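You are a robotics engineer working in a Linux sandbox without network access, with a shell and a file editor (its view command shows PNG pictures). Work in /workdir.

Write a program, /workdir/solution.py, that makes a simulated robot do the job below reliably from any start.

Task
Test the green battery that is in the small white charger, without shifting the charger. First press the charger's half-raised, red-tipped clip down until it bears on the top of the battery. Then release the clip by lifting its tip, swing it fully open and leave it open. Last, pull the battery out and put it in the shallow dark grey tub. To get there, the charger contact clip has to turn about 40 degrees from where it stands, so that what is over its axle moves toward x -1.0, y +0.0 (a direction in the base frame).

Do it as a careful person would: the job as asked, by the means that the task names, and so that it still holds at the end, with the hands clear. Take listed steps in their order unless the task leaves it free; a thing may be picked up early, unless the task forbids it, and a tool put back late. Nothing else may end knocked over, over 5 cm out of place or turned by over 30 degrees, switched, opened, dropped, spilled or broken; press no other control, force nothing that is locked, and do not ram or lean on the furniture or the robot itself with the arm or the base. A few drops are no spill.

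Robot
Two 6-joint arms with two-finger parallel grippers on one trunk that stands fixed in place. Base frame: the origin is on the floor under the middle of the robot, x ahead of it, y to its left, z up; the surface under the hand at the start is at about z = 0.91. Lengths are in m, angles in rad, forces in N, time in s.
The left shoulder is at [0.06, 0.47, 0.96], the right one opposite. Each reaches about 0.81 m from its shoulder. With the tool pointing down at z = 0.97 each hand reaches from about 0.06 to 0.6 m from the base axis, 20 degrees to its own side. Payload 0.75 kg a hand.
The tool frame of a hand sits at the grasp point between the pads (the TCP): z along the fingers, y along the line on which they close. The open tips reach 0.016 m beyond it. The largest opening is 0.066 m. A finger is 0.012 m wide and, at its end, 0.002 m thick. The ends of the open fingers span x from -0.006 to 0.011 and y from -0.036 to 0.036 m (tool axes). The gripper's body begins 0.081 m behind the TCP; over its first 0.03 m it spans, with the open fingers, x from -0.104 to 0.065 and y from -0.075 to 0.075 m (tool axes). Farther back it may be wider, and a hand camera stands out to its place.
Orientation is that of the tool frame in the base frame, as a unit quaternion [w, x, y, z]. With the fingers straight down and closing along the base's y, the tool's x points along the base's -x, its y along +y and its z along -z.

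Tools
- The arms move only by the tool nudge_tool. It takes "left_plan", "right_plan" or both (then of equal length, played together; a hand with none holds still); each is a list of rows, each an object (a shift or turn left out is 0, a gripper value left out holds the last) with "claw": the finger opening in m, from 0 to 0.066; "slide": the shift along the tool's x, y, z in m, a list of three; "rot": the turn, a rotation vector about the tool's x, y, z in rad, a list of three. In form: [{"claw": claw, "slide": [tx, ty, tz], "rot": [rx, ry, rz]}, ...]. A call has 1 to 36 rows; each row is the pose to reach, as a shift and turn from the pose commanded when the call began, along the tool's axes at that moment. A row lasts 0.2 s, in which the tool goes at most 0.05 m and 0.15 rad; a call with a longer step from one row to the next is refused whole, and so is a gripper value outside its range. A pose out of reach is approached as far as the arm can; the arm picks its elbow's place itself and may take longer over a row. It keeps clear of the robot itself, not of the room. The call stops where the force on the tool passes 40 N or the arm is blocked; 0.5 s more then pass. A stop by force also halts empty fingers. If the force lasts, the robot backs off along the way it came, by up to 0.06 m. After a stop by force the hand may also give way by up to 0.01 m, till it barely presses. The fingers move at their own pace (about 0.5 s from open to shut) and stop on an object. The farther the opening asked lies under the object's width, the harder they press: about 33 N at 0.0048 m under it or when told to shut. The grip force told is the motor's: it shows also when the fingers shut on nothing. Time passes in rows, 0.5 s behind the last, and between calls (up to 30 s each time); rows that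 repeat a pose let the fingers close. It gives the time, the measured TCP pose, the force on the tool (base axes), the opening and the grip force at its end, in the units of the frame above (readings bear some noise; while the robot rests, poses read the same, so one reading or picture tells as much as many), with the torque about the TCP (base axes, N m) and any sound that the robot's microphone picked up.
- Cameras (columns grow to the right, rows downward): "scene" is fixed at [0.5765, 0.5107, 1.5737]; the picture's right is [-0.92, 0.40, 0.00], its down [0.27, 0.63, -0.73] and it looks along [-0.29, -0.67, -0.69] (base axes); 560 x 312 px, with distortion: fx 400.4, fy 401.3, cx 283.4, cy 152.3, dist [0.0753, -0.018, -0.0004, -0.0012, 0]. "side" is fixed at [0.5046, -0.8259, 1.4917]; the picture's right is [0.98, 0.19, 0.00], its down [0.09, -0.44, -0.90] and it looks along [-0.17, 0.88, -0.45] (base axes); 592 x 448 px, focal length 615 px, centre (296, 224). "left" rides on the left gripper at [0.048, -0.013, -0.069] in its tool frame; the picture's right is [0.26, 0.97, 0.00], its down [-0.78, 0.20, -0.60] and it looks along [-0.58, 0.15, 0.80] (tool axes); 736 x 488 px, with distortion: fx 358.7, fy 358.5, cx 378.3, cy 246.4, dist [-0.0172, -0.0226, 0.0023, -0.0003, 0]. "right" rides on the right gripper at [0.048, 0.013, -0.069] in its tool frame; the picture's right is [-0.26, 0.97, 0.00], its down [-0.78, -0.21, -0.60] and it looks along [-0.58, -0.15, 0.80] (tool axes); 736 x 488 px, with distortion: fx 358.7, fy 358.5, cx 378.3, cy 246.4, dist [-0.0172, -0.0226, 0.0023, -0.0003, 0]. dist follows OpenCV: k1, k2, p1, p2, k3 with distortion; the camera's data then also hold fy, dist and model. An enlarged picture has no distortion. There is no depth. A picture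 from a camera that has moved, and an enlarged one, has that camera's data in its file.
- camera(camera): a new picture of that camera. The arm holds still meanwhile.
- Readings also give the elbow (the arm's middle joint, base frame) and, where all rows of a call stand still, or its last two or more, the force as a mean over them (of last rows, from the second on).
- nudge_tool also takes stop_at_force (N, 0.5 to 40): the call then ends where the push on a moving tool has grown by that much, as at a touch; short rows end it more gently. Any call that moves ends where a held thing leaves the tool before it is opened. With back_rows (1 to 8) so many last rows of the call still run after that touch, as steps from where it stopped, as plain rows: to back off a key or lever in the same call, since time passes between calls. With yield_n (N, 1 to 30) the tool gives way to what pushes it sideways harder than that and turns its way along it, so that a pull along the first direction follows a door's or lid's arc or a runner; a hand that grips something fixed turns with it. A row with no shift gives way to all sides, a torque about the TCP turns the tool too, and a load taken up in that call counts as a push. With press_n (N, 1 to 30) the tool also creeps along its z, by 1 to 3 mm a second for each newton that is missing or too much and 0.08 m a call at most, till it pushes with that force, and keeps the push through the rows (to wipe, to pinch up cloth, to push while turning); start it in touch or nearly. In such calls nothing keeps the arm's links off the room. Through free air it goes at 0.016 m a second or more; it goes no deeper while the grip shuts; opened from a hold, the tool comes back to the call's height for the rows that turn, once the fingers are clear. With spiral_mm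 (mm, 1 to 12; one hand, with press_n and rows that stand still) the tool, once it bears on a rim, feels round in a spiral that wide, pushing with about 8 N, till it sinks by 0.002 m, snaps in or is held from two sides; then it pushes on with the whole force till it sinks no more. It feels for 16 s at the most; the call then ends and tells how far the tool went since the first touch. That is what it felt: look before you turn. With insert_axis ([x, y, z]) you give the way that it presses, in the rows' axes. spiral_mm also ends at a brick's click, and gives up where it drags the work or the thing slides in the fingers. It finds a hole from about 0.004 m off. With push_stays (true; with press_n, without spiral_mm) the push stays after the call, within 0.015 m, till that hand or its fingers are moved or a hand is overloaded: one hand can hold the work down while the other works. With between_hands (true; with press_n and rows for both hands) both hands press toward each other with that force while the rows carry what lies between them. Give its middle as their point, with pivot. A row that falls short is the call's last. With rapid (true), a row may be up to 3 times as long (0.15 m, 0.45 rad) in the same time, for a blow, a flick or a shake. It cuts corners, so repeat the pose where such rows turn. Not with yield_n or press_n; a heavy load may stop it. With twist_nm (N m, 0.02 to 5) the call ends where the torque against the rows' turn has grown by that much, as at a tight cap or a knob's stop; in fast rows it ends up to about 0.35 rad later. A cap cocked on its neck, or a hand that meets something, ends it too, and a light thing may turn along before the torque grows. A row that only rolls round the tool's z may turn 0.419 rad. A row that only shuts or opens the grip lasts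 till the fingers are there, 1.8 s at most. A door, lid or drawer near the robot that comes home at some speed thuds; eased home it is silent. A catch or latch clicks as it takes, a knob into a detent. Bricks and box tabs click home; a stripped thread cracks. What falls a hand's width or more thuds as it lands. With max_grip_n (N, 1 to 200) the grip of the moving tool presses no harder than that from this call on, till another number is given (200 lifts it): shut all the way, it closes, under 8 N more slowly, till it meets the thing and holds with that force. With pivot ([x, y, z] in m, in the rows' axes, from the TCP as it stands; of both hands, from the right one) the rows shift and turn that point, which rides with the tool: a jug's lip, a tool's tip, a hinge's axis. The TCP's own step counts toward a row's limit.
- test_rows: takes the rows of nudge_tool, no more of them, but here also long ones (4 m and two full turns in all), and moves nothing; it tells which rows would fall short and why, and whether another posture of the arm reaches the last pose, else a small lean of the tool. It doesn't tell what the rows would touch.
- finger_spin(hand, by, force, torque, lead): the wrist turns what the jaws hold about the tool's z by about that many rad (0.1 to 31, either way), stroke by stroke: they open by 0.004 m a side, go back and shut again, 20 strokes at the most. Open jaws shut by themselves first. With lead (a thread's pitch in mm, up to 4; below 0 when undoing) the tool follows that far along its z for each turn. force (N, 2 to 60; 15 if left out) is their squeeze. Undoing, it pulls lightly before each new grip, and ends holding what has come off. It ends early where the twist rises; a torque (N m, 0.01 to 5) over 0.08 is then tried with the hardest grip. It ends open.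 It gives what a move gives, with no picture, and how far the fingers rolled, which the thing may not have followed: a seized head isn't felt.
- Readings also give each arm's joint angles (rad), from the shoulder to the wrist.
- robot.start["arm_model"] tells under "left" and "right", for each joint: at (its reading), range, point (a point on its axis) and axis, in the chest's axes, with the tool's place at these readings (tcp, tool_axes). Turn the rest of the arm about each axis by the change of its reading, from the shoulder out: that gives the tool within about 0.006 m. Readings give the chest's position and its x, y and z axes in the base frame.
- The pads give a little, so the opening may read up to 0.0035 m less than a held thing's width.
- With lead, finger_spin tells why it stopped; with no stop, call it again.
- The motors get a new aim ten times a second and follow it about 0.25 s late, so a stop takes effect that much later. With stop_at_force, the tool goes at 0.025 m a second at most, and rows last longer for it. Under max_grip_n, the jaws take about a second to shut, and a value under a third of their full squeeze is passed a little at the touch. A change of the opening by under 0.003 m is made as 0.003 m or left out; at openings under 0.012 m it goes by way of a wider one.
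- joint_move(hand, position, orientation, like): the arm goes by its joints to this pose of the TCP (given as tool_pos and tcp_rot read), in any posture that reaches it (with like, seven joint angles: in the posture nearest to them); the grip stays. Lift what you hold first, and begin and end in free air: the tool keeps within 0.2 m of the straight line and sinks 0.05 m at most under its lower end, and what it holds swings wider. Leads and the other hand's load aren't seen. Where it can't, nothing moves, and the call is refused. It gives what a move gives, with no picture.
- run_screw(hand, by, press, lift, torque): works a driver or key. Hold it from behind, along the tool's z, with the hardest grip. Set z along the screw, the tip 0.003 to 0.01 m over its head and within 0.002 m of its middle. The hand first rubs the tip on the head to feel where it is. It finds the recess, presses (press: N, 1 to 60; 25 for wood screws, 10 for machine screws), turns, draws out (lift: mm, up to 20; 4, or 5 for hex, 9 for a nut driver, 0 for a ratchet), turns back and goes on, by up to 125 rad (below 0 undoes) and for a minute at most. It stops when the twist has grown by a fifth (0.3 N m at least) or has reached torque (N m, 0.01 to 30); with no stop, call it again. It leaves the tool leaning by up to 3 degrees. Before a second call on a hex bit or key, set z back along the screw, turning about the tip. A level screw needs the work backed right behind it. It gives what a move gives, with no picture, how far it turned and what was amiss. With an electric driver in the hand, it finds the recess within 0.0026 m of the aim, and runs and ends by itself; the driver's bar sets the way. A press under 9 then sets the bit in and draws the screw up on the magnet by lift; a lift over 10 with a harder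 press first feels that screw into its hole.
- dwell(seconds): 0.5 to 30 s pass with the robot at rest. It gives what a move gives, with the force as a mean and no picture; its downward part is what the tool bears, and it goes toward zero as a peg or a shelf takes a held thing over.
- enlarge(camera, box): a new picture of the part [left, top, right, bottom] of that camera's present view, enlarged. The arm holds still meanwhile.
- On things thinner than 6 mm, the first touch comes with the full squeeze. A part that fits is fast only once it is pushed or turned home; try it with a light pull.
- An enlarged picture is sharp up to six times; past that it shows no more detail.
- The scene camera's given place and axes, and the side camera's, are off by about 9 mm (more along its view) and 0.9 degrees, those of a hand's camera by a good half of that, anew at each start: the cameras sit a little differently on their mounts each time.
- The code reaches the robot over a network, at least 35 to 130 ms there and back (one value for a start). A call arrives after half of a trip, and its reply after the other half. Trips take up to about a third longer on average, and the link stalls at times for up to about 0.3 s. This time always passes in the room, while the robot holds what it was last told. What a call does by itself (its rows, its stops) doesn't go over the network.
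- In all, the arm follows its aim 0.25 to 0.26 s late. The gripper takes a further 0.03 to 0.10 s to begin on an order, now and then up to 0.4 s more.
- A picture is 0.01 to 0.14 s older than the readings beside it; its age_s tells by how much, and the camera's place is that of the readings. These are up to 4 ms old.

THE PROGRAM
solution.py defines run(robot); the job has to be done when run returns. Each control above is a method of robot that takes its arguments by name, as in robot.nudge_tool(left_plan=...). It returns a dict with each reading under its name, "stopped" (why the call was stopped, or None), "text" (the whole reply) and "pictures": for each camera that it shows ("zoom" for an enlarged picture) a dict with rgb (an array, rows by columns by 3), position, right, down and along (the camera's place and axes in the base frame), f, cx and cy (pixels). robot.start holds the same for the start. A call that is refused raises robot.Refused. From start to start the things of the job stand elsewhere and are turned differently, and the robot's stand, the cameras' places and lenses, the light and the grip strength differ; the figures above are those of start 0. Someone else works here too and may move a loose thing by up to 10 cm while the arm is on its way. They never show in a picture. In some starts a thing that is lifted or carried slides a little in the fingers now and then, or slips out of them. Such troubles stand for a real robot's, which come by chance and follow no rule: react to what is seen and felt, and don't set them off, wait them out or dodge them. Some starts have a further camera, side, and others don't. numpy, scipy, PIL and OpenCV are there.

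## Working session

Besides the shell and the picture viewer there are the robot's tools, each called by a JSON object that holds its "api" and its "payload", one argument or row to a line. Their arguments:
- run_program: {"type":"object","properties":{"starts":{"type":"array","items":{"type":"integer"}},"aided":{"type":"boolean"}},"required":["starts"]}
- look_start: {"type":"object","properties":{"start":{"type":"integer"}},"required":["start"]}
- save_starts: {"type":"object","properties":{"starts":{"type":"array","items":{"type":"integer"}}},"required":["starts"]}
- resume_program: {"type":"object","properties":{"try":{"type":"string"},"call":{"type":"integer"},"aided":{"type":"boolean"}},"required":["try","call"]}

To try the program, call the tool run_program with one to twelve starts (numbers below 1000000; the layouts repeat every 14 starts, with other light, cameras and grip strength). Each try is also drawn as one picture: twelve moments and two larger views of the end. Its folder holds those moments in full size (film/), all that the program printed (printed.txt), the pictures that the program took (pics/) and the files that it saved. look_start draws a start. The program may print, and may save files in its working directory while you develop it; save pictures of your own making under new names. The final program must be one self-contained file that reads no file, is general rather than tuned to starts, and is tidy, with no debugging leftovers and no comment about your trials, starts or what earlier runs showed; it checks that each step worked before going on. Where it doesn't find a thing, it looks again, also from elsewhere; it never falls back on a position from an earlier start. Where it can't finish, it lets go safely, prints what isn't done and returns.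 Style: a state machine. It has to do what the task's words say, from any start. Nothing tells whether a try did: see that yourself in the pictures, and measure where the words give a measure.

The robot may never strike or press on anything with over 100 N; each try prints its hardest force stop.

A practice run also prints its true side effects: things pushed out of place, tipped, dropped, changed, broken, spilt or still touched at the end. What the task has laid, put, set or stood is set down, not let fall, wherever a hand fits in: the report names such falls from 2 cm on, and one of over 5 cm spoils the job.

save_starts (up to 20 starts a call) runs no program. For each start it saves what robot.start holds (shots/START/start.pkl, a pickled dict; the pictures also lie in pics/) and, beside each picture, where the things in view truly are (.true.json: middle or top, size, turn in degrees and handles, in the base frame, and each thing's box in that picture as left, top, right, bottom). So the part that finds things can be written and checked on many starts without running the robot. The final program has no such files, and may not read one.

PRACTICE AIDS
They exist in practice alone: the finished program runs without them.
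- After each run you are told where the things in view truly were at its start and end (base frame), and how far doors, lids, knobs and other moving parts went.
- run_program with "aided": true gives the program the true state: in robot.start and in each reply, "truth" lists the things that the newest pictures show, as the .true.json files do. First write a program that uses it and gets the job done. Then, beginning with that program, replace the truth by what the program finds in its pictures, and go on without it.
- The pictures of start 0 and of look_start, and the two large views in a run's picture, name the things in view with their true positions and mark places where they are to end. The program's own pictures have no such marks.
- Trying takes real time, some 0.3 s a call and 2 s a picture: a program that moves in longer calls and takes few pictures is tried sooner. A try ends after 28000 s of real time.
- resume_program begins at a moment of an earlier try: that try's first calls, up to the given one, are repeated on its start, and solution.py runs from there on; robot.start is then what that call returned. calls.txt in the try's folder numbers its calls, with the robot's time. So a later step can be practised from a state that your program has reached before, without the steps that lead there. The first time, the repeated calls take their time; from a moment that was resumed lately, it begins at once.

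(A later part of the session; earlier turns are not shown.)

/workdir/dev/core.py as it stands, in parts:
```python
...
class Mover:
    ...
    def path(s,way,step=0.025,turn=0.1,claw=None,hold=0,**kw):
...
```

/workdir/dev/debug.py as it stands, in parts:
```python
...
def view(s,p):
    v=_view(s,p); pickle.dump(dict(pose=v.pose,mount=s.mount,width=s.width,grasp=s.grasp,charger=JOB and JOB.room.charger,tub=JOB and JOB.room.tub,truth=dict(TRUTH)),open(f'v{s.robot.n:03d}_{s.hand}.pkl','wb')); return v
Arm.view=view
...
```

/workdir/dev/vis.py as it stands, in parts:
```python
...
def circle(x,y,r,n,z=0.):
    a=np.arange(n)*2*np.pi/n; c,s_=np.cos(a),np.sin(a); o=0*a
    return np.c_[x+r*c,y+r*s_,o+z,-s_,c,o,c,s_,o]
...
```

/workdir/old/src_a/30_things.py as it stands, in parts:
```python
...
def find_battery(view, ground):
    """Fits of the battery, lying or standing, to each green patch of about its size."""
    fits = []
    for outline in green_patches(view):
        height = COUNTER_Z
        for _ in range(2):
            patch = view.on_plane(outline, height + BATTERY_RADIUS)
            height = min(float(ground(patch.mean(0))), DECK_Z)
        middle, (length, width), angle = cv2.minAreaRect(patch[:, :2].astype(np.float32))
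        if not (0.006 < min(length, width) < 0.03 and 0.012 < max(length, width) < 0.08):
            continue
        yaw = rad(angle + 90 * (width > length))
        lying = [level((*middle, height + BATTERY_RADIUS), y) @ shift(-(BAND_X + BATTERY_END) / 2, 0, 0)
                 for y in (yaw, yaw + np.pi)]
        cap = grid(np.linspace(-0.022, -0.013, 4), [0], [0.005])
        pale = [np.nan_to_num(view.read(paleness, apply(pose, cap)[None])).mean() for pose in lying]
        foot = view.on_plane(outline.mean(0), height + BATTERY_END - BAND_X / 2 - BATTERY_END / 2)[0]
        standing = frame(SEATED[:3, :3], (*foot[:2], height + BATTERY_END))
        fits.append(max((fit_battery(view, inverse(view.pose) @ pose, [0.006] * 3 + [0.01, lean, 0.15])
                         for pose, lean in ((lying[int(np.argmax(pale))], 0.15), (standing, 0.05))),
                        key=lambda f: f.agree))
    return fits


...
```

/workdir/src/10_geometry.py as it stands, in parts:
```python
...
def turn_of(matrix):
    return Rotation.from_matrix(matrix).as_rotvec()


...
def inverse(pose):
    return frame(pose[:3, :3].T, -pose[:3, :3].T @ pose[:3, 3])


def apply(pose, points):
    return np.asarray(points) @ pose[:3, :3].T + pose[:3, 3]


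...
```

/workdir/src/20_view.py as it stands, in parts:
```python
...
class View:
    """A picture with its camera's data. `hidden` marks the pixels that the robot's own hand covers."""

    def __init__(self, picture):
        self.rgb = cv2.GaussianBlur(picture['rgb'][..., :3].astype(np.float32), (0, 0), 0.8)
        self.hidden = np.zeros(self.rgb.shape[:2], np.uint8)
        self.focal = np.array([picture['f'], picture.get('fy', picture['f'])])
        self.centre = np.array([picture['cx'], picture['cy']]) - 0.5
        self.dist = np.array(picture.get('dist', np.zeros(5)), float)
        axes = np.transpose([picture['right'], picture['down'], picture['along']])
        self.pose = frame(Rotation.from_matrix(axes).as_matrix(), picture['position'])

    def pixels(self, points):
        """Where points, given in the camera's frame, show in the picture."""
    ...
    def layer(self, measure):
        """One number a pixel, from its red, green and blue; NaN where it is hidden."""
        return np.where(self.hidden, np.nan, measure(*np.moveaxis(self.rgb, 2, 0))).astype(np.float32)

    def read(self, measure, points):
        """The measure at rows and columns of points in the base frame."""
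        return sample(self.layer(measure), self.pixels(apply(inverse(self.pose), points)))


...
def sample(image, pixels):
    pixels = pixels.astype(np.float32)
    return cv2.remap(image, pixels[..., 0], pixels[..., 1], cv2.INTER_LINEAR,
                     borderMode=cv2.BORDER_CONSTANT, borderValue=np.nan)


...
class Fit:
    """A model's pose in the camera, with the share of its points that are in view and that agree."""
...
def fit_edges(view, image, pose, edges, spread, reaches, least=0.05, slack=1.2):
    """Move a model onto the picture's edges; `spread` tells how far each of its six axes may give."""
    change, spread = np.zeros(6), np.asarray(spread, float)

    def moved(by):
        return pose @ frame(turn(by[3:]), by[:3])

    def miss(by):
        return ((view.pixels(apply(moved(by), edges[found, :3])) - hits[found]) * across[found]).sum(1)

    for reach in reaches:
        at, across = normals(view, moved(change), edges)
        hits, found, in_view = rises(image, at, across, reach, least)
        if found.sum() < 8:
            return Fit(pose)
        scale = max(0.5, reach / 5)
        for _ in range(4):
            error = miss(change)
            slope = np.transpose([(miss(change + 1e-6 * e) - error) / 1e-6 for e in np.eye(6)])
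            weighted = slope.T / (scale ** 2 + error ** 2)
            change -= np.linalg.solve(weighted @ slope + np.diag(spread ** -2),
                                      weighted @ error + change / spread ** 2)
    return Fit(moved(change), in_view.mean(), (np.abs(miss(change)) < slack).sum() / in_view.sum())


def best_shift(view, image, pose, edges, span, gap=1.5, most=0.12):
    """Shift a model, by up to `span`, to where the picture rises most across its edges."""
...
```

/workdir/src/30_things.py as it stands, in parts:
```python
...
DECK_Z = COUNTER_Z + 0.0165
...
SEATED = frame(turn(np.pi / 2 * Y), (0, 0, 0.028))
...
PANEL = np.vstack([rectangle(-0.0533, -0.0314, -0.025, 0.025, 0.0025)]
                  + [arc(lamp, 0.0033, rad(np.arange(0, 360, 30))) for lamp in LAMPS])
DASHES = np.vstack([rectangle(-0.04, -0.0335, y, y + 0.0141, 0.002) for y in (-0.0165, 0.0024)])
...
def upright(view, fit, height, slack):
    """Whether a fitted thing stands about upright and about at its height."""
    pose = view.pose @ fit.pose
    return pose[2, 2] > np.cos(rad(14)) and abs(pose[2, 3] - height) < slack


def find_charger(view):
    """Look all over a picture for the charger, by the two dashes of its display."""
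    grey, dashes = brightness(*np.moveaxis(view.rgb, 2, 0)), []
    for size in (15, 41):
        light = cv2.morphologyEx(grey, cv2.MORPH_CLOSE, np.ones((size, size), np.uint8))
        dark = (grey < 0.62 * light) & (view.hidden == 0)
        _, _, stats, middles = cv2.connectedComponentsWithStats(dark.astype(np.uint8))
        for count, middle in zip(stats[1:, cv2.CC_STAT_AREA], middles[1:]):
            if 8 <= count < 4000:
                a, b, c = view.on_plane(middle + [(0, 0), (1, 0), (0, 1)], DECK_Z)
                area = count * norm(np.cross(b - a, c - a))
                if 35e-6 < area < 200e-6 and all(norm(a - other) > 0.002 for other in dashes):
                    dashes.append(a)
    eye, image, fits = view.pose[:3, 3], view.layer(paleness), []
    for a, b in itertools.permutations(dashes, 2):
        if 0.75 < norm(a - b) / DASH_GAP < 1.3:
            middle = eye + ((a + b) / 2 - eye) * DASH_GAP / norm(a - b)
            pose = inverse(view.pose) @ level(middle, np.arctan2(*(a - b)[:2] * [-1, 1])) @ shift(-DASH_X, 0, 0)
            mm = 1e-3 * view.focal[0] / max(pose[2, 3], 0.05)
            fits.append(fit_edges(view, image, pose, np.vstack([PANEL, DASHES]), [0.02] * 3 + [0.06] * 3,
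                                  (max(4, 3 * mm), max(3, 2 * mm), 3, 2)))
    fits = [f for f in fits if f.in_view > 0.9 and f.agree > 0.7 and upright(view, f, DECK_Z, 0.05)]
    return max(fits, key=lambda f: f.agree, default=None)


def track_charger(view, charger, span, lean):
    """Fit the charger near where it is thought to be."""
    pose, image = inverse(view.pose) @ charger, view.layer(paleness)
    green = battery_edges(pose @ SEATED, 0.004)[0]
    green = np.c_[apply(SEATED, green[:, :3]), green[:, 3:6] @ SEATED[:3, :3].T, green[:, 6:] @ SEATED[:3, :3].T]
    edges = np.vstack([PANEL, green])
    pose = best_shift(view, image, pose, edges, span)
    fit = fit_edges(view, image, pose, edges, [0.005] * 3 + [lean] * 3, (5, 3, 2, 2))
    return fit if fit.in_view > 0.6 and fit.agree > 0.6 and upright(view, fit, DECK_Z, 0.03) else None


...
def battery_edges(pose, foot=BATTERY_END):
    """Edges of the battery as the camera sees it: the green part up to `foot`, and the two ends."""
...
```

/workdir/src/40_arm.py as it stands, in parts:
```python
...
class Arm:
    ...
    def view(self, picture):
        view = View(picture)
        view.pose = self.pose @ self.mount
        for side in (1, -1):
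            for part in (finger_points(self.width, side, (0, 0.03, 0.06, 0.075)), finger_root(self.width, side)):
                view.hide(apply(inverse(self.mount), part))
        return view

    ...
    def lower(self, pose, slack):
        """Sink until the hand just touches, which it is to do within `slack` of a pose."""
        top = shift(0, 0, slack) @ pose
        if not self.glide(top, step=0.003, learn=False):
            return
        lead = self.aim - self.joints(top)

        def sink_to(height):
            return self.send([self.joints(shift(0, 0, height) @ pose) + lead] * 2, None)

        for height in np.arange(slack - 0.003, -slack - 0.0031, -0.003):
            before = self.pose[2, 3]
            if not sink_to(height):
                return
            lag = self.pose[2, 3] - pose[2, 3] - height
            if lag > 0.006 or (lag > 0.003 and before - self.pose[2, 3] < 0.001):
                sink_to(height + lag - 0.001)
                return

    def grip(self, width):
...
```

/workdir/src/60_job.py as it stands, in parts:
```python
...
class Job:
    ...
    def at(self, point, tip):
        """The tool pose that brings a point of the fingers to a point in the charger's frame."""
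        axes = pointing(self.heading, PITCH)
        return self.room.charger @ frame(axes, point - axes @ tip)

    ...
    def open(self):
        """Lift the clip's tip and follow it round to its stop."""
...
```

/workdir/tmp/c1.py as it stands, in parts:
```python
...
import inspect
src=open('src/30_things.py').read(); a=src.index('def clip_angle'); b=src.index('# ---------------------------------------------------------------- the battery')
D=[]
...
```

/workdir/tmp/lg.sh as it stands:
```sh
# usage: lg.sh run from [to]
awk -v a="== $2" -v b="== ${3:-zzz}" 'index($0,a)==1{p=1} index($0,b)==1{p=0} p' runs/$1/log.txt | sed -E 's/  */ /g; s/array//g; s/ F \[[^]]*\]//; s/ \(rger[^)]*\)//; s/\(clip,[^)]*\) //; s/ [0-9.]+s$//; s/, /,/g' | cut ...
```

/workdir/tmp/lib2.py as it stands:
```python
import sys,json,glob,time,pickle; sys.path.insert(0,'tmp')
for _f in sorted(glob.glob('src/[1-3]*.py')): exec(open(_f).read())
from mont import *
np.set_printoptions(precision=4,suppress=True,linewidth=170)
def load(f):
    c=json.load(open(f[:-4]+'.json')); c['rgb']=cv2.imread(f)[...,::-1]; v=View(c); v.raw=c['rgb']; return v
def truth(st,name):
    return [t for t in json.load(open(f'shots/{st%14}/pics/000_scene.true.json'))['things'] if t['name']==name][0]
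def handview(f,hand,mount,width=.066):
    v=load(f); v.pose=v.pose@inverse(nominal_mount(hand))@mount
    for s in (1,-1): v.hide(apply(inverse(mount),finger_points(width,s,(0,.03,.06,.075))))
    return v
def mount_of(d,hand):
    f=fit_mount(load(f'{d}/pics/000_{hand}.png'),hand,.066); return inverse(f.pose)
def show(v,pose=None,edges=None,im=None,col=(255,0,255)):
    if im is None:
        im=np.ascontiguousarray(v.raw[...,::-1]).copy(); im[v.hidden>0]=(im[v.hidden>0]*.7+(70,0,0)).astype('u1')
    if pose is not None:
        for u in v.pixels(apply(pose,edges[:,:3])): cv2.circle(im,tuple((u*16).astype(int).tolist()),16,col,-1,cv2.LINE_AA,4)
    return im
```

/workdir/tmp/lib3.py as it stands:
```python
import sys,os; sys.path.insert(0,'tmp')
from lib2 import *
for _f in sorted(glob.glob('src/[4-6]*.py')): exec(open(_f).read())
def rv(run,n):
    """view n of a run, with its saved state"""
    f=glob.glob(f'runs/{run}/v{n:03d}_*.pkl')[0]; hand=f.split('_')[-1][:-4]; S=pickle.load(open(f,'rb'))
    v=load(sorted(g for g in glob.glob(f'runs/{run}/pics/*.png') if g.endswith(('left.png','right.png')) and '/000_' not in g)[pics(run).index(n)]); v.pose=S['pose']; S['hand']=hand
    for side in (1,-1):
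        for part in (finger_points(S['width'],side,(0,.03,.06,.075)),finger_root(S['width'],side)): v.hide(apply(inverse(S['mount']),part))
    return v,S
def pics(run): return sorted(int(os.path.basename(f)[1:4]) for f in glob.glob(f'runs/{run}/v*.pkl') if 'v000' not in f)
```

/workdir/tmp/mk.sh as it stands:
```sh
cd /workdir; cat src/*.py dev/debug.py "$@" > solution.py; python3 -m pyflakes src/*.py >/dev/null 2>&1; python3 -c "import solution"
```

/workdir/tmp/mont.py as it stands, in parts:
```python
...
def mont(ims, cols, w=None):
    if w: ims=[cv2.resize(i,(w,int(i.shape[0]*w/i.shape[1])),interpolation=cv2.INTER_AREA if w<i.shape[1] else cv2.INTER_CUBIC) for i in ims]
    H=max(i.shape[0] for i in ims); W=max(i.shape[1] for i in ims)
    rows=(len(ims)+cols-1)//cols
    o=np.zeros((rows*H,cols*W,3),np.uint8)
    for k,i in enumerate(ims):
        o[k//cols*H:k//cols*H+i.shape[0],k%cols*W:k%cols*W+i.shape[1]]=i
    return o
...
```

View /workdir/tmp/a.png

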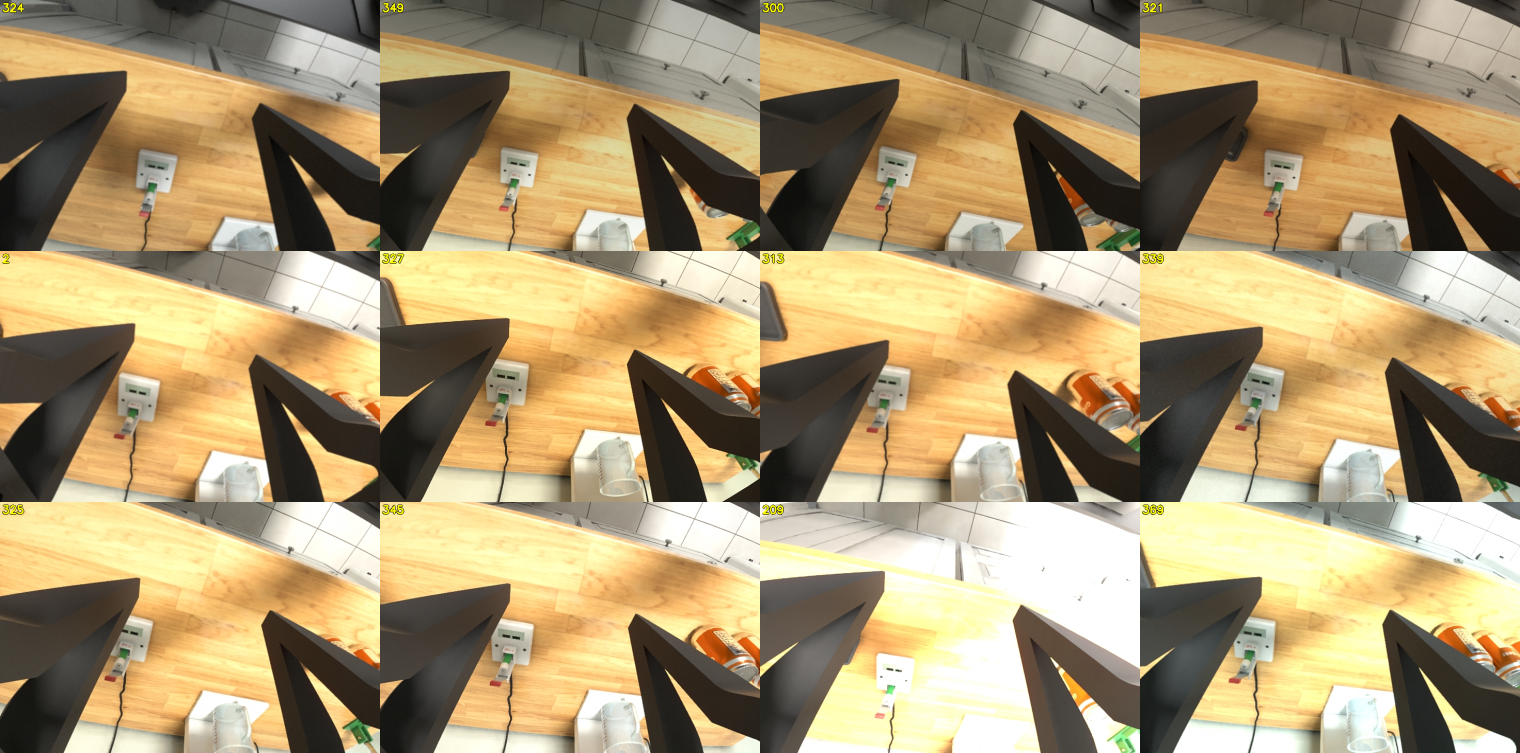

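```bash
cd /workdir; cat > tmp/e2.py <<'E'
import sys; sys.path.insert(0,'tmp')
from lib3 import *
rows=[]
for d in glob.glob('shots/*'):
    st=int(d.split('/')[1]); r=[st]
    for c in ('left','right','scene','side'):
        im=cv2.imread(f'{d}/pics/000_{c}.png')
        r.append(100*float((im.min(2)>245).mean()) if im is not None else -1)
    rows.append(r)
R=np.array(rows)
for k in range(1,5): print([(int(r[0]),round(float(r[k]),1)) for r in R[np.argsort(-R[:,k])][:6]], (R[:,k]<0).sum())
ims=[]
for n in (3,5):
    v,S=rv('016_start209',n); im=np.ascontiguousarray(v.raw[:300,220:500,::-1]); ims.append(im); ims.append((255*(im/255.)**5).astype('u1'))
cv2.imwrite('tmp/a.png',mont(ims,4,390))
E
python3 tmp/e2.py
```

```text
[(209, 29.3), (369, 11.3), (337, 6.5), (103, 5.7), (345, 4.2), (2, 4.1)] 0
[(374, 5.8), (339, 4.0), (378, 3.2), (105, 1.1), (357, 0.8), (373, 0.6)] 0
[(353, 6.0), (315, 5.8), (304, 4.9), (374, 4.8), (305, 4.5), (365, 3.9)] 0
[(350, 10.2), (343, 6.7), (9, 6.3), (304, 5.1), (339, 4.5), (312, 3.8)] 0
```

View /workdir/tmp/a.png

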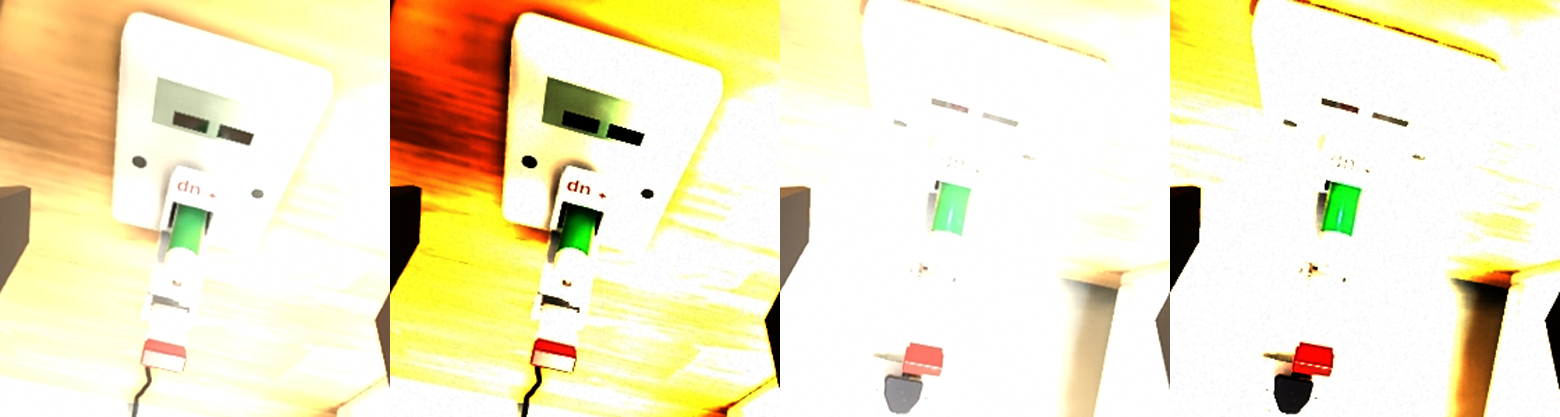

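```bash
cd /workdir; grep -E "^==|pic .* (left|right)" runs/016_start204/log.txt | cut -c1-60 | head -16;  cat > tmp/e3.py <<'E'
import sys; sys.path.insert(0,'tmp')
from lib3 import *
run='016_start204'
ims=[lab(np.ascontiguousarray(rv(run,n)[0].raw[:340,200:560,::-1]),n) for n in pics(run)[:8]]
cv2.imwrite('tmp/a.png',mont(ims,4,390))
E
python3 tmp/e3.py
```

```text
== survey left 0.0
== approach left 0.0
  pic 5 left (clip,45.0) (tery,[0.538,0.11,0.955],0,90.0) (r
  pic 7 left (clip,45.0) (tery,[0.538,0.11,0.955],0,90.0) (r
  pic 9 left (clip,45.0) (tery,[0.538,0.11,0.955],0,90.0) (r
== press left 14.1
  pic 15 left (clip,0.3) (tery,[0.537,0.11,0.955],0,90.0) (r
== open left 25.9
  pic 21 left (clip,100.0) (tery,[0.538,0.11,0.955],0,90.0) 
  pic 23 left (clip,100.0) (tery,[0.538,0.11,0.955],0,90.0) 
== pull left 43.2
  pic 30 left (clip,100.0) (tery,[0.539,0.11,0.971],1,90.0) 
== carry left 58.0
  pic 37 left (clip,100.0) (tery,[0.449,0.028,1.0],90,-109.0
  pic 39 left (clip,100.0) (tery,[0.46,-0.022,0.948],92,-110
  pic 49 left (clip,100.0) (tery,[0.459,-0.021,0.922],93,-11
```

View /workdir/tmp/a.png

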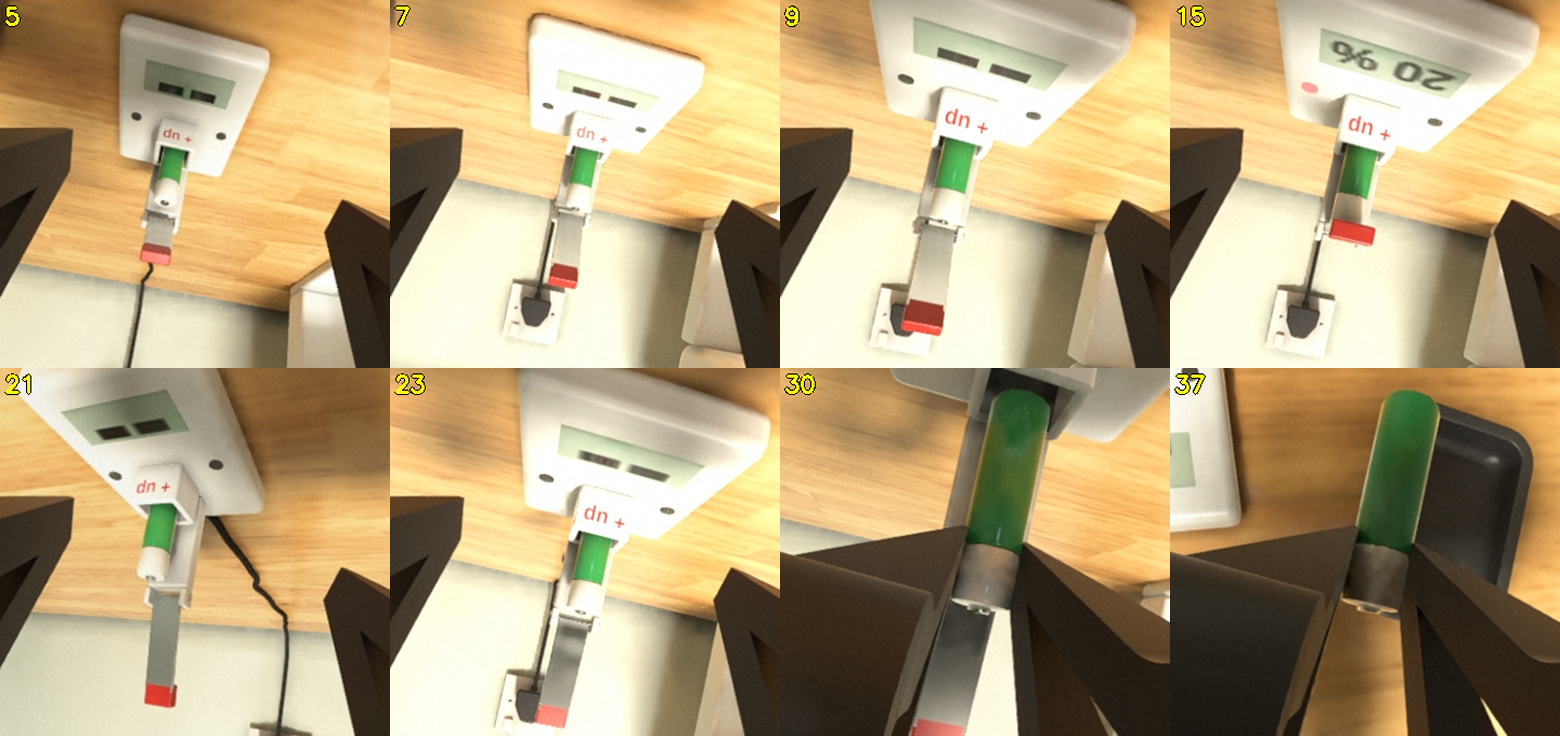

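```bash
cd /workdir; python3 - <<'E'
def sub(p,a,b):
    s=open(p).read(); assert s.count(a)==1,(p,a); open(p,'w').write(s.replace(a,b))
p='src/20_view.py'
sub(p,'''    """A picture with its camera's data. `hidden` marks the pixels that the robot's own hand covers."""
''','''    """A picture with its camera's data. `hidden` marks what the hand covers, `blank` what is washed out."""
''')
sub(p,'''        self.focal = np.array''','''        self.blank = cv2.erode(np.float32(self.rgb.min(2) > 240), np.ones((3, 3), np.uint8))
        self.focal = np.array''')
sub(p,'''    return Fit(moved(change), in_view.mean(), (np.abs(miss(change)) < slack).sum() / in_view.sum())
''','''    in_view &= found | (sample(view.blank, at[None])[0] < 0.5)
    return Fit(moved(change), in_view.mean(), (np.abs(miss(change)) < slack).sum() / in_view.sum())
''')
p='src/30_things.py'
sub(p,"f.in_view > 0.9 and f.agree > 0.7 and upright(view, f, DECK_Z, 0.05)","f.in_view > 0.5 and f.agree > 0.7 and upright(view, f, DECK_Z, 0.05)")
sub(p,'''    edges = np.vstack([PANEL, green])
    pose = best_shift(view, image, pose, edges, span)
    fit = fit_edges(view, image, pose, edges, [0.005] * 3 + [lean] * 3, (5, 3, 2, 2))
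    return fit if fit.in_view > 0.6 and fit.agree > 0.6 and upright(view, fit, DECK_Z, 0.03) else None
''','''    fits = []
    for edges in (np.vstack([PANEL, green]), np.vstack([PANEL, green, DASHES])):
        start = best_shift(view, image, pose, edges, span)
        fits.append(fit_edges(view, image, start, edges, [0.005] * 3 + [lean] * 3, (5, 3, 2, 2)))
    fits = [f for f in fits if f.in_view > 0.25 and f.agree > 0.6 and upright(view, f, DECK_Z, 0.03)]
    return max(fits, key=lambda f: f.in_view * f.agree, default=None)
''')
E
cat > tmp/r3.py <<'E'
import sys; sys.path.insert(0,'tmp')
from lib3 import *
import re
from multiprocessing import Pool
cv2.setNumThreads(1)
def job(a):
    run,n=a
    v,S=rv(run,n); T=S['truth'].get('rechargeable battery'); C=S['truth'].get('charger contact clip')
    if S['grasp'] is not None or not T or not C or T['centre'][2]<.95 or S['charger'] is None: return
    if norm(v.pose[:3,3]-T['centre'])>.3: return
    pose, image = inverse(v.pose) @ S['charger'], v.layer(paleness)
    green = battery_edges(pose @ SEATED, 0.004)[0]
    green = np.c_[apply(SEATED, green[:, :3]), green[:, 3:6] @ SEATED[:3, :3].T, green[:, 6:] @ SEATED[:3, :3].T]
    o=[]
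    for edges in (np.vstack([PANEL, green]), np.vstack([PANEL, green, DASHES])):
        f=fit_edges(v, image, best_shift(v, image, pose, edges, .02), edges, [0.005] * 3 + [.02] * 3, (5, 3, 2, 2))
        o.append((f.in_view,f.agree,apply(v.pose@f.pose,.04*Z)))
    g=find_charger(v)
    return run,n,C['now'],o,g and (round(g.in_view,2),round(g.agree,2))
if __name__=='__main__':
    runs=sorted(os.path.basename(r) for r in glob.glob('runs/01[5-9]_*')+glob.glob('runs/02*'))
    R=[r for r in Pool(2).map(job,[(r,n) for r in runs for n in pics(r)[:9]]) if r]
    for name,sel in (('pressed',lambda r:r[2]<5),('other',lambda r:r[2]>5)):
        M=np.array([[r[3][0][0],r[3][0][1],r[3][1][0],r[3][1][1],*(1e3*(r[3][1][2]-r[3][0][2]))] for r in R if sel(r) and '209' not in r[0]])
        print(name,len(M)); print(np.percentile(M,[0,5,50,95,100],axis=0).round(2))
    for r in R:
        if '209' in r[0]: print(r[1],r[2],[(round(a,2),round(b,2),c) for a,b,c in r[3]],r[4])
E
python3 tmp/r3.py | sed 's/np.float64//g; s/array//g'; sh tmp/lg.sh 016_start201 carry check | cut -c1-140 | grep -v "pic .* s[ic]"; sh tmp/lg.sh 016_start202 carry check | cut -c1-140 | tail -14
```

```text
pressed 21
[[ 1.    0.79  1.    0.59 -0.5  -0.01 -0.02]
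 [ 1.    0.83  1.    0.61 -0.2  -0.01 -0.01]
 [ 1.    0.87  1.    0.63 -0.06  0.01  0.05]
 [ 1.    0.88  1.    0.66  0.04  0.03  0.14]
 [ 1.    0.9   1.    0.66  0.05  0.08  0.49]]
other 105
[[ 0.89  0.43  0.92  0.48 -1.26 -0.08 -2.65]
 [ 0.95  0.72  0.99  0.75 -0.36 -0.03 -0.39]
 [ 1.    0.78  1.    0.82 -0.14  0.02  0.23]
 [ 1.    0.9   1.    0.89  1.01  0.27  0.44]
 [ 1.    0.91  1.    0.92  6.71  3.3   1.92]]
3 45.0 [((0.8), (0.81), ([0.5905, 0.1602, 0.9743])), ((0.86), (0.88), ([0.5909, 0.1603, 0.9736]))] ((0.84), (0.85))
5 45.0 [((0.57), (0.9), ([0.58  , 0.15  , 0.9716])), ((0.68), (0.61), ([0.583 , 0.1502, 0.9708]))] None
7 45.0 [((0.74), (0.81), ([0.5888, 0.159 , 0.9683])), ((0.82), (0.88), ([0.5891, 0.1591, 0.9676]))] ((0.78), (0.87))
7 45.0 [((0.74), (0.81), ([0.5888, 0.159 , 0.9683])), ((0.82), (0.88), ([0.5891, 0.1591, 0.9676]))] ((0.78), (0.87))
9 45.0 [((0.87), (0.19), ([0.5825, 0.1725, 0.978 ])), ((0.69), (0.24), ([0.5954, 0.1812, 0.9624]))] None
13 45.0 [((0.95), (0.05), ([0.5921, 0.1829, 0.9781])), ((0.98), (0.05), ([0.5924, 0.1817, 0.9782]))] None
15 45.0 [(0.0, 0.0, ([0.5901, 0.1592, 0.9657])), (0.0, 0.0, ([0.5901, 0.1592, 0.9657]))] ((0.53), (0.81))
19 45.0 [((0.38), (0.95), ([0.5737, 0.159 , 0.9749])), ((0.39), (0.71), ([0.5738, 0.159 , 0.9748]))] None
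== carry left 56.1
 find_tub [((1.0,0.98),([ 0.403,-0.076,0.909]))]
 find_tub [((1.0,1.0),([ 0.393,-0.087,0.908]))]
 plan (([ 0.375,-0.086,0.936]),'z',([ 0.39,-0.37,-0.84]),'x',([0.89,0.38,0.25]),'lift',6.4,'cost',13.8,'open',0.021,'str',0.92)
 l t 64.1 29 to [ 0.348 -0.002 0.971] err [-0.3 0.7 1.3] w 0.0128 
 pic 35 left (tery,[0.363,-0.006,0.963],74,-76.0) (tub*,[0.402,-0.09,0.914],None,5.0)
 find_held (([12.,0.,14.]),38.8,'')
 track_tub (0.59,1.0)
 located [ 0.4023 -0.0838 0.91 ] yaw 6.0 rise -2.7 lean [ 2.1 -2.8 -0.9]
 plan (([ 0.386,-0.084,0.935]),'z',([ 0.46,-0.34,-0.82]),'x',([0.86,0.41,0.31]),'lift',6.4,'cost',9.7,'open',0.021,'str',0.92)
 l t 67.0 7 to [ 0.386 -0.084 0.968] err [ 0.4 -0.8 -2.7] w 0.0128 
 pic 37 left (tery,[0.402,-0.087,0.957],77,-75.0) (tub*,[0.402,-0.09,0.914],None,5.0)
 find_held (([12.,0.,14.]),38.8,'')
 track_tub (0.3,1.0)
 located [ 0.4016 -0.0872 0.91 ] yaw 5.2 rise -1.2 lean [ 1.8 -3.2 -0.9]
 plan (([ 0.385,-0.087,0.935]),'z',([ 0.45,-0.35,-0.82]),'x',([0.87,0.39,0.31]),'lift',6.4,'cost',9.5,'open',0.021,'str',0.92)
 l t 68.6 1 to [ 0.385 -0.087 0.966] err [ 1.1 -0.7 -0.2] w 0.0128 
 l t 71.0 7 to [ 0.385 -0.087 0.945] err [1.7 0.3 1. ] w 0.0128 
 lower 0.009 [10.0,9.8,9.3] xy [ 1.9 -0.6]
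 pic 42 left (tery,[0.402,-0.091,0.938],77,-76.0) (tub*,[0.402,-0.09,0.914],None,5.0)
 grip 0.021 0.0208 0.0
 l t 76.3 4 to [ 0.385 -0.087 0.966] err [ 0. 1.7 -0.4] w 0.0208 
 grip 0.066 0.0659 0.0
 plan (([ 0.607,-0.056,0.942]),'z',([ 0.43,0.58,-0.69]),'x',([-0.62,0.74,0.24]),'lift',15.1,'cost',18.6,'open',0.021,'str',0.93)
 r t 127.5 5 to [ 0.607 -0.056 0.975] err [-0.7 0.9 -1.5] w 0.012 
 pic 84 right (tery,[0.609,-0.046,0.963],105,-132.0) (tub*,[0.611,-0.047,0.914],None,115.0)
 find_held (([0.3,0. ,9.2]),-140.0,'')
 track_tub (0.39,1.0)
 located [ 0.6127 -0.052 0.91 ] yaw 113.9 rise -2.3 lean [-3.3 -1.2 -0. ]
 plan (([ 0.609,-0.058,0.942]),'z',([ 0.43,0.58,-0.69]),'x',([-0.62,0.75,0.24]),'lift',15.1,'cost',18.7,'open',0.021,'str',0.93)
 r t 129.0 1 to [ 0.609 -0.058 0.975] err [-0.7 1.6 0.5] w 0.012 
 r t 131.6 8 to [ 0.609 -0.058 0.954] err [ 0.1 0.5 -0.4] w 0.012 
 lower 0.009 [8.6,3.4,3.1,-0.3,-3.0,-3.3,-3.4,-3.4] xy [ 0.6 -0. ]
 pic 94 right (tery,[0.612,-0.048,0.931],103,-136.0) (tub*,[0.611,-0.047,0.914],None,115.0)
 grip 0.021 0.0207 0.1
 r t 142.8 6 to [ 0.609 -0.058 0.975] err [ 1.8 -0.8 1.1] w 0.021 
 grip 0.066 0.066 0.1
```

```bash
cd /workdir; for r in runs/01[4-6]_*; do awk -v r=${r#runs/} '/ plan /{match($0,/lift., [0-9.]+/); l=substr($0,RSTART+7,RLENGTH-7)} /lower/{lw=$0; getline; z=""; if(match($0,/tery,\[[^]]*\],[0-9]+/)) z=substr($0,RSTART+5,RLENGTH-5); sub(/.*,.*,0\./,".",z); print r,l,lw,z}' $r/log.txt; done | sed -E 's/  */ /g; s/, /,/g; s/lower 0.0//; s/_start/:/; s/xy.*\] \./ ./' | cut -c1-110
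```

```text
015:10 3.3 09 [9.6,6.6,4.0,0.6,-1.2,-1.1,-1.2]  .924],86
015:11 4.4 09 [5.2,2.9,0.6,-0.7,-2.5,-2.8,-2.8]  .925],94
015:12 3.3 09 [7.5,4.3,1.5,-0.2,-1.0,-1.1,-1.1]  .923],86
015:13 3.3 09 [8.0,4.5,1.6,-0.7,-2.2,-2.2,-2.3]  .925],90
015:15 3.3 09 [7.6,4.8,1.3,0.9,-0.4,-1.3,-1.5]  .921],89
015:19 6.4 09 [9.2,4.0,2.8,0.5,-1.9,-2.1,-2.2]  .926],77
015:21 3.3 09 [10.3,7.3,4.6,1.6,0.5,-2.0,-2.4,-2.3]  .924],83
015:4 4.4 12 [12.5,10.3,7.1,3.3,1.2,-2.5,-5.8,-6.6,-6.7,-6.6]  .922],90
015:4 2.4 12 [12.1,9.3,6.3,3.3,0.5,0.1,0.1] xy [0.7 0.6] 
015:4 0.0 09 [7.8,5.4,3.4,2.9,1.9,0.0,-0.1]  .921],90
015:8 3.5 09 [9.8,6.4,2.8,0.8,-0.6,-0.6,-0.6]  .923],93
015:9 3.3 12 [11.9,9.6,6.9,2.4,1.2,-0.9,-1.0,-1.0]  .921],87
015:9 2.4 12 [10.6,7.6,3.5,2.1,1.9,1.8,1.9] xy [0.2 0.2] 
015:9 0.0 12 [11.8,8.7,7.1,7.1,7.1]  .918],92
016:200 2.7 12 [12.3,7.9,6.0,3.6,1.1,-2.6,-2.8,-2.9]  .922],94
016:200 2.4 12 [11.8,7.7,4.1,2.4,1.0,0.8,0.9] xy [ 0.7 -0.2] 
016:200 0.0 09 [10.0,6.9,3.6,1.4,0.5,0.5]  .922],88
016:201 6.4 09 [10.0,9.8,9.3]  .938],77
016:202 3.9 12 [12.5,8.9,5.1,2.3,-1.0,-4.7,-8.4,-9.9,-11.6,-11.7,-11.7]  .92],85
016:202 2.3 12 [13.3,10.0,7.2,2.8,2.6,2.4,2.5] xy [0.1 1. ] 
016:202 15.1 09 [8.6,3.4,3.1,-0.3,-3.0,-3.3,-3.4,-3.4]  .931],103
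016:203 3.8 09 [10.0,6.4,3.3,0.4,-0.1,-0.6,-0.6]  .925],82
016:204 3.7 09 [9.7,6.7,3.2,-0.8,-0.8,-0.9,-0.9]  .922],93
016:205 3.2 12 [11.3,8.6,5.8,2.6,-0.0,-0.2,-0.3,-0.2]  .921],91
016:205 2.4 12 [11.7,8.6,5.6,2.7,0.9,0.6,0.7] xy [-0.6 0.4] 
016:205 0.0 09 [9.4,6.0,1.9,-0.6,-0.6,-0.7,-0.6]  .921],90
016:206 3.3 09 [9.8,7.4,4.2,1.1,-1.0,-1.3,-1.3]  .923],86
016:207 7.3 09 [5.5,4.1,-0.1,-2.8,-3.8,-4.0,-4.2,-4.2]  .925],98
016:208 3.3 09 [7.8,3.6,1.3,0.7,-1.2,-1.4,-1.4]  .923],86
016:210 3.1 12 [12.2,9.9,6.0,2.4,0.3,-3.4,-5.3,-5.3,-5.4]  .922],89
016:210 2.4 12 [12.4,9.0,6.2,3.1,0.9,0.9,0.8] xy [0.1 1. ] 
016:210 0.1 09 [8.6,5.8,2.7,2.3,2.3,2.2]  .921],88
016:9 3.4 12 [11.3,8.0,5.5,2.9,0.4,0.4,0.3]  .922],96
016:9 2.4 12 [10.7,8.3,5.8,2.0,0.9,0.8,0.8] xy [-0.6 1. ] 
016:9 0.0 09 [10.0,6.6,4.6,1.6,-0.5,-0.5,-0.5]  .921],90
```

```bash
cd /workdir; cat > tmp/t11.py <<'E'
import sys; sys.path.insert(0,'tmp')
from lib3 import *
ims=[]
for a in sys.argv[1:]:
    run,n=a.split(':'); v,S=rv(run,int(n))
    pose, image = inverse(v.pose) @ S['charger'], v.layer(paleness)
    green = battery_edges(pose @ SEATED, 0.004)[0]
    green = np.c_[apply(SEATED, green[:, :3]), green[:, 3:6] @ SEATED[:3, :3].T, green[:, 6:] @ SEATED[:3, :3].T]
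    for edges in (np.vstack([PANEL, green]), np.vstack([PANEL, green, DASHES])):
        f=fit_edges(v, image, best_shift(v, image, pose, edges, .02), edges, [0.005] * 3 + [.03] * 3, (5, 3, 2, 2))
        U=v.pixels(apply(f.pose,edges[:,:3])); x0,y0=np.maximum(U.min(0).astype(int)-15,0); x1,y1=U.max(0).astype(int)+15
        im=cv2.resize((255*(v.raw[y0:y1,x0:x1,::-1]/255.)**2.5).astype('u1'),None,fx=5,fy=5,interpolation=cv2.INTER_CUBIC)
        for u in U: cv2.circle(im,tuple(((u-(x0,y0)+.5)*5).astype(int).tolist()),2,(255,0,255),-1)
        ims.append(cv2.resize(lab(im,f'{a} {f.in_view:.2f} {f.agree:.2f}'),(650,700))); print(apply(v.pose@f.pose,.04*Z),np.degrees(turn_of((v.pose@f.pose)[:3,:3])))
cv2.imwrite('tmp/a.png',mont(ims,2,650))
E
python3 tmp/t11.py 016_start209:5
```

```text
[0.5801 0.15   0.9716] [-0.0227 -2.2613  1.4424]
[0.5831 0.1502 0.9708] [-0.7305 -0.2351 -0.7909]
```

View /workdir/tmp/a.png

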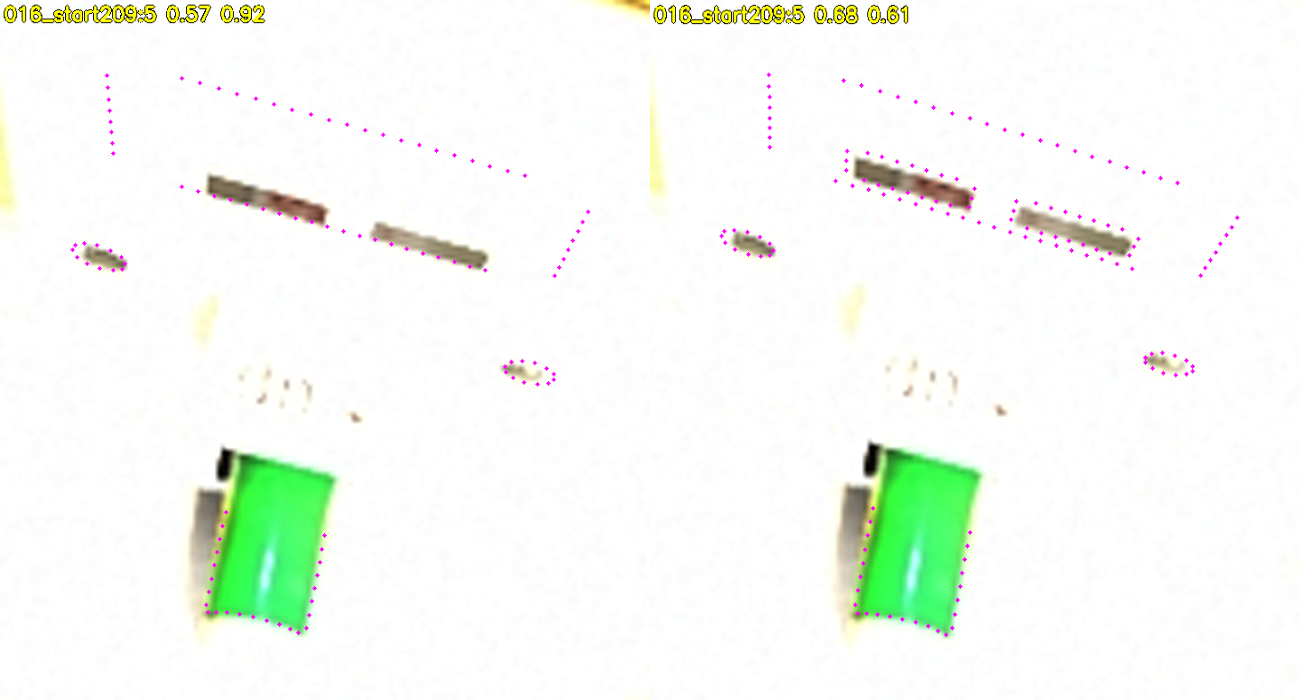

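```bash
cd /workdir; python3 - <<'E'
def sub(p,a,b):
    s=open(p).read(); assert s.count(a)==1,(p,a); open(p,'w').write(s.replace(a,b))
p='src/20_view.py'
sub(p,'''    return Fit(moved(change), in_view.mean(), (np.abs(miss(change)) < slack).sum() / in_view.sum())
''','''    agreeing = np.abs(miss(change)) < slack + view.blank.mean()
    return Fit(moved(change), in_view.mean(), agreeing.sum() / in_view.sum())
''')
p='src/30_things.py'
sub(p,'''    fits = []
    for edges in (np.vstack([PANEL, green]), np.vstack([PANEL, green, DASHES])):
        start = best_shift(view, image, pose, edges, span)
        fits.append(fit_edges(view, image, start, edges, [0.005] * 3 + [lean] * 3, (5, 3, 2, 2)))
    fits = [f for f in fits if f.in_view > 0.25 and f.agree > 0.6 and upright(view, f, DECK_Z, 0.03)]
    return max(fits, key=lambda f: f.in_view * f.agree, default=None)
''','''    for edges in (np.vstack([PANEL, green, DASHES]), np.vstack([PANEL, green])):
        start = best_shift(view, image, pose, edges, span)
        fit = fit_edges(view, image, start, edges, [0.005] * 3 + [lean] * 3, (5, 3, 2, 2))
        if fit.in_view > 0.3 and fit.agree > 0.62 and upright(view, fit, DECK_Z, 0.03):
            return fit
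    return None
''')
sub(p,'"""Fit the charger near where it is thought to be."""','"""Fit the charger near where it is thought to be. Its display shows dashes or a reading."""')
p='src/40_arm.py'
sub(p,'''            lag = self.pose[2, 3] - pose[2, 3] - height
            if lag > 0.006 or (lag > 0.003 and before - self.pose[2, 3] < 0.001):
                sink_to(height + lag - 0.001)
                return
''','''            over = self.pose[2, 3] - pose[2, 3]
            # Friction alone makes the hand lag a little, so an early touch needs more proof.
            lag = over - height - 0.005 * (over > 0.004)
            if lag > 0.006 or (lag > 0.003 and before - self.pose[2, 3] < 0.001):
                sink_to(over - 0.001)
                return
''')
E
sed -i 's/^    v=_view(s,p); pickle.dump/    v=_view(s,p)\n    if p is not s.robot.start["pictures"][s.hand]: pickle.dump/; s/,open(f.v{s.robot.n:03d}_{s.hand}.pkl.,.wb.)); return v/,open(f"v{s.robot.n:03d}_{s.hand}.pkl","wb"))\n    return v/' dev/debug.py; grep -n -A4 "^def view" dev/debug.py | cut -c1-150; sh tmp/mk.sh; python3 -c "import solution"
```

```text
58:def view(s,p):
59-    v=_view(s,p)
60-    if p is not s.robot.start["pictures"][s.hand]: pickle.dump(dict(pose=v.pose,mount=s.mount,width=s.width,grasp=s.grasp,charger=JOB and JOB.room.
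61-    return v
62-Arm.view=view
```

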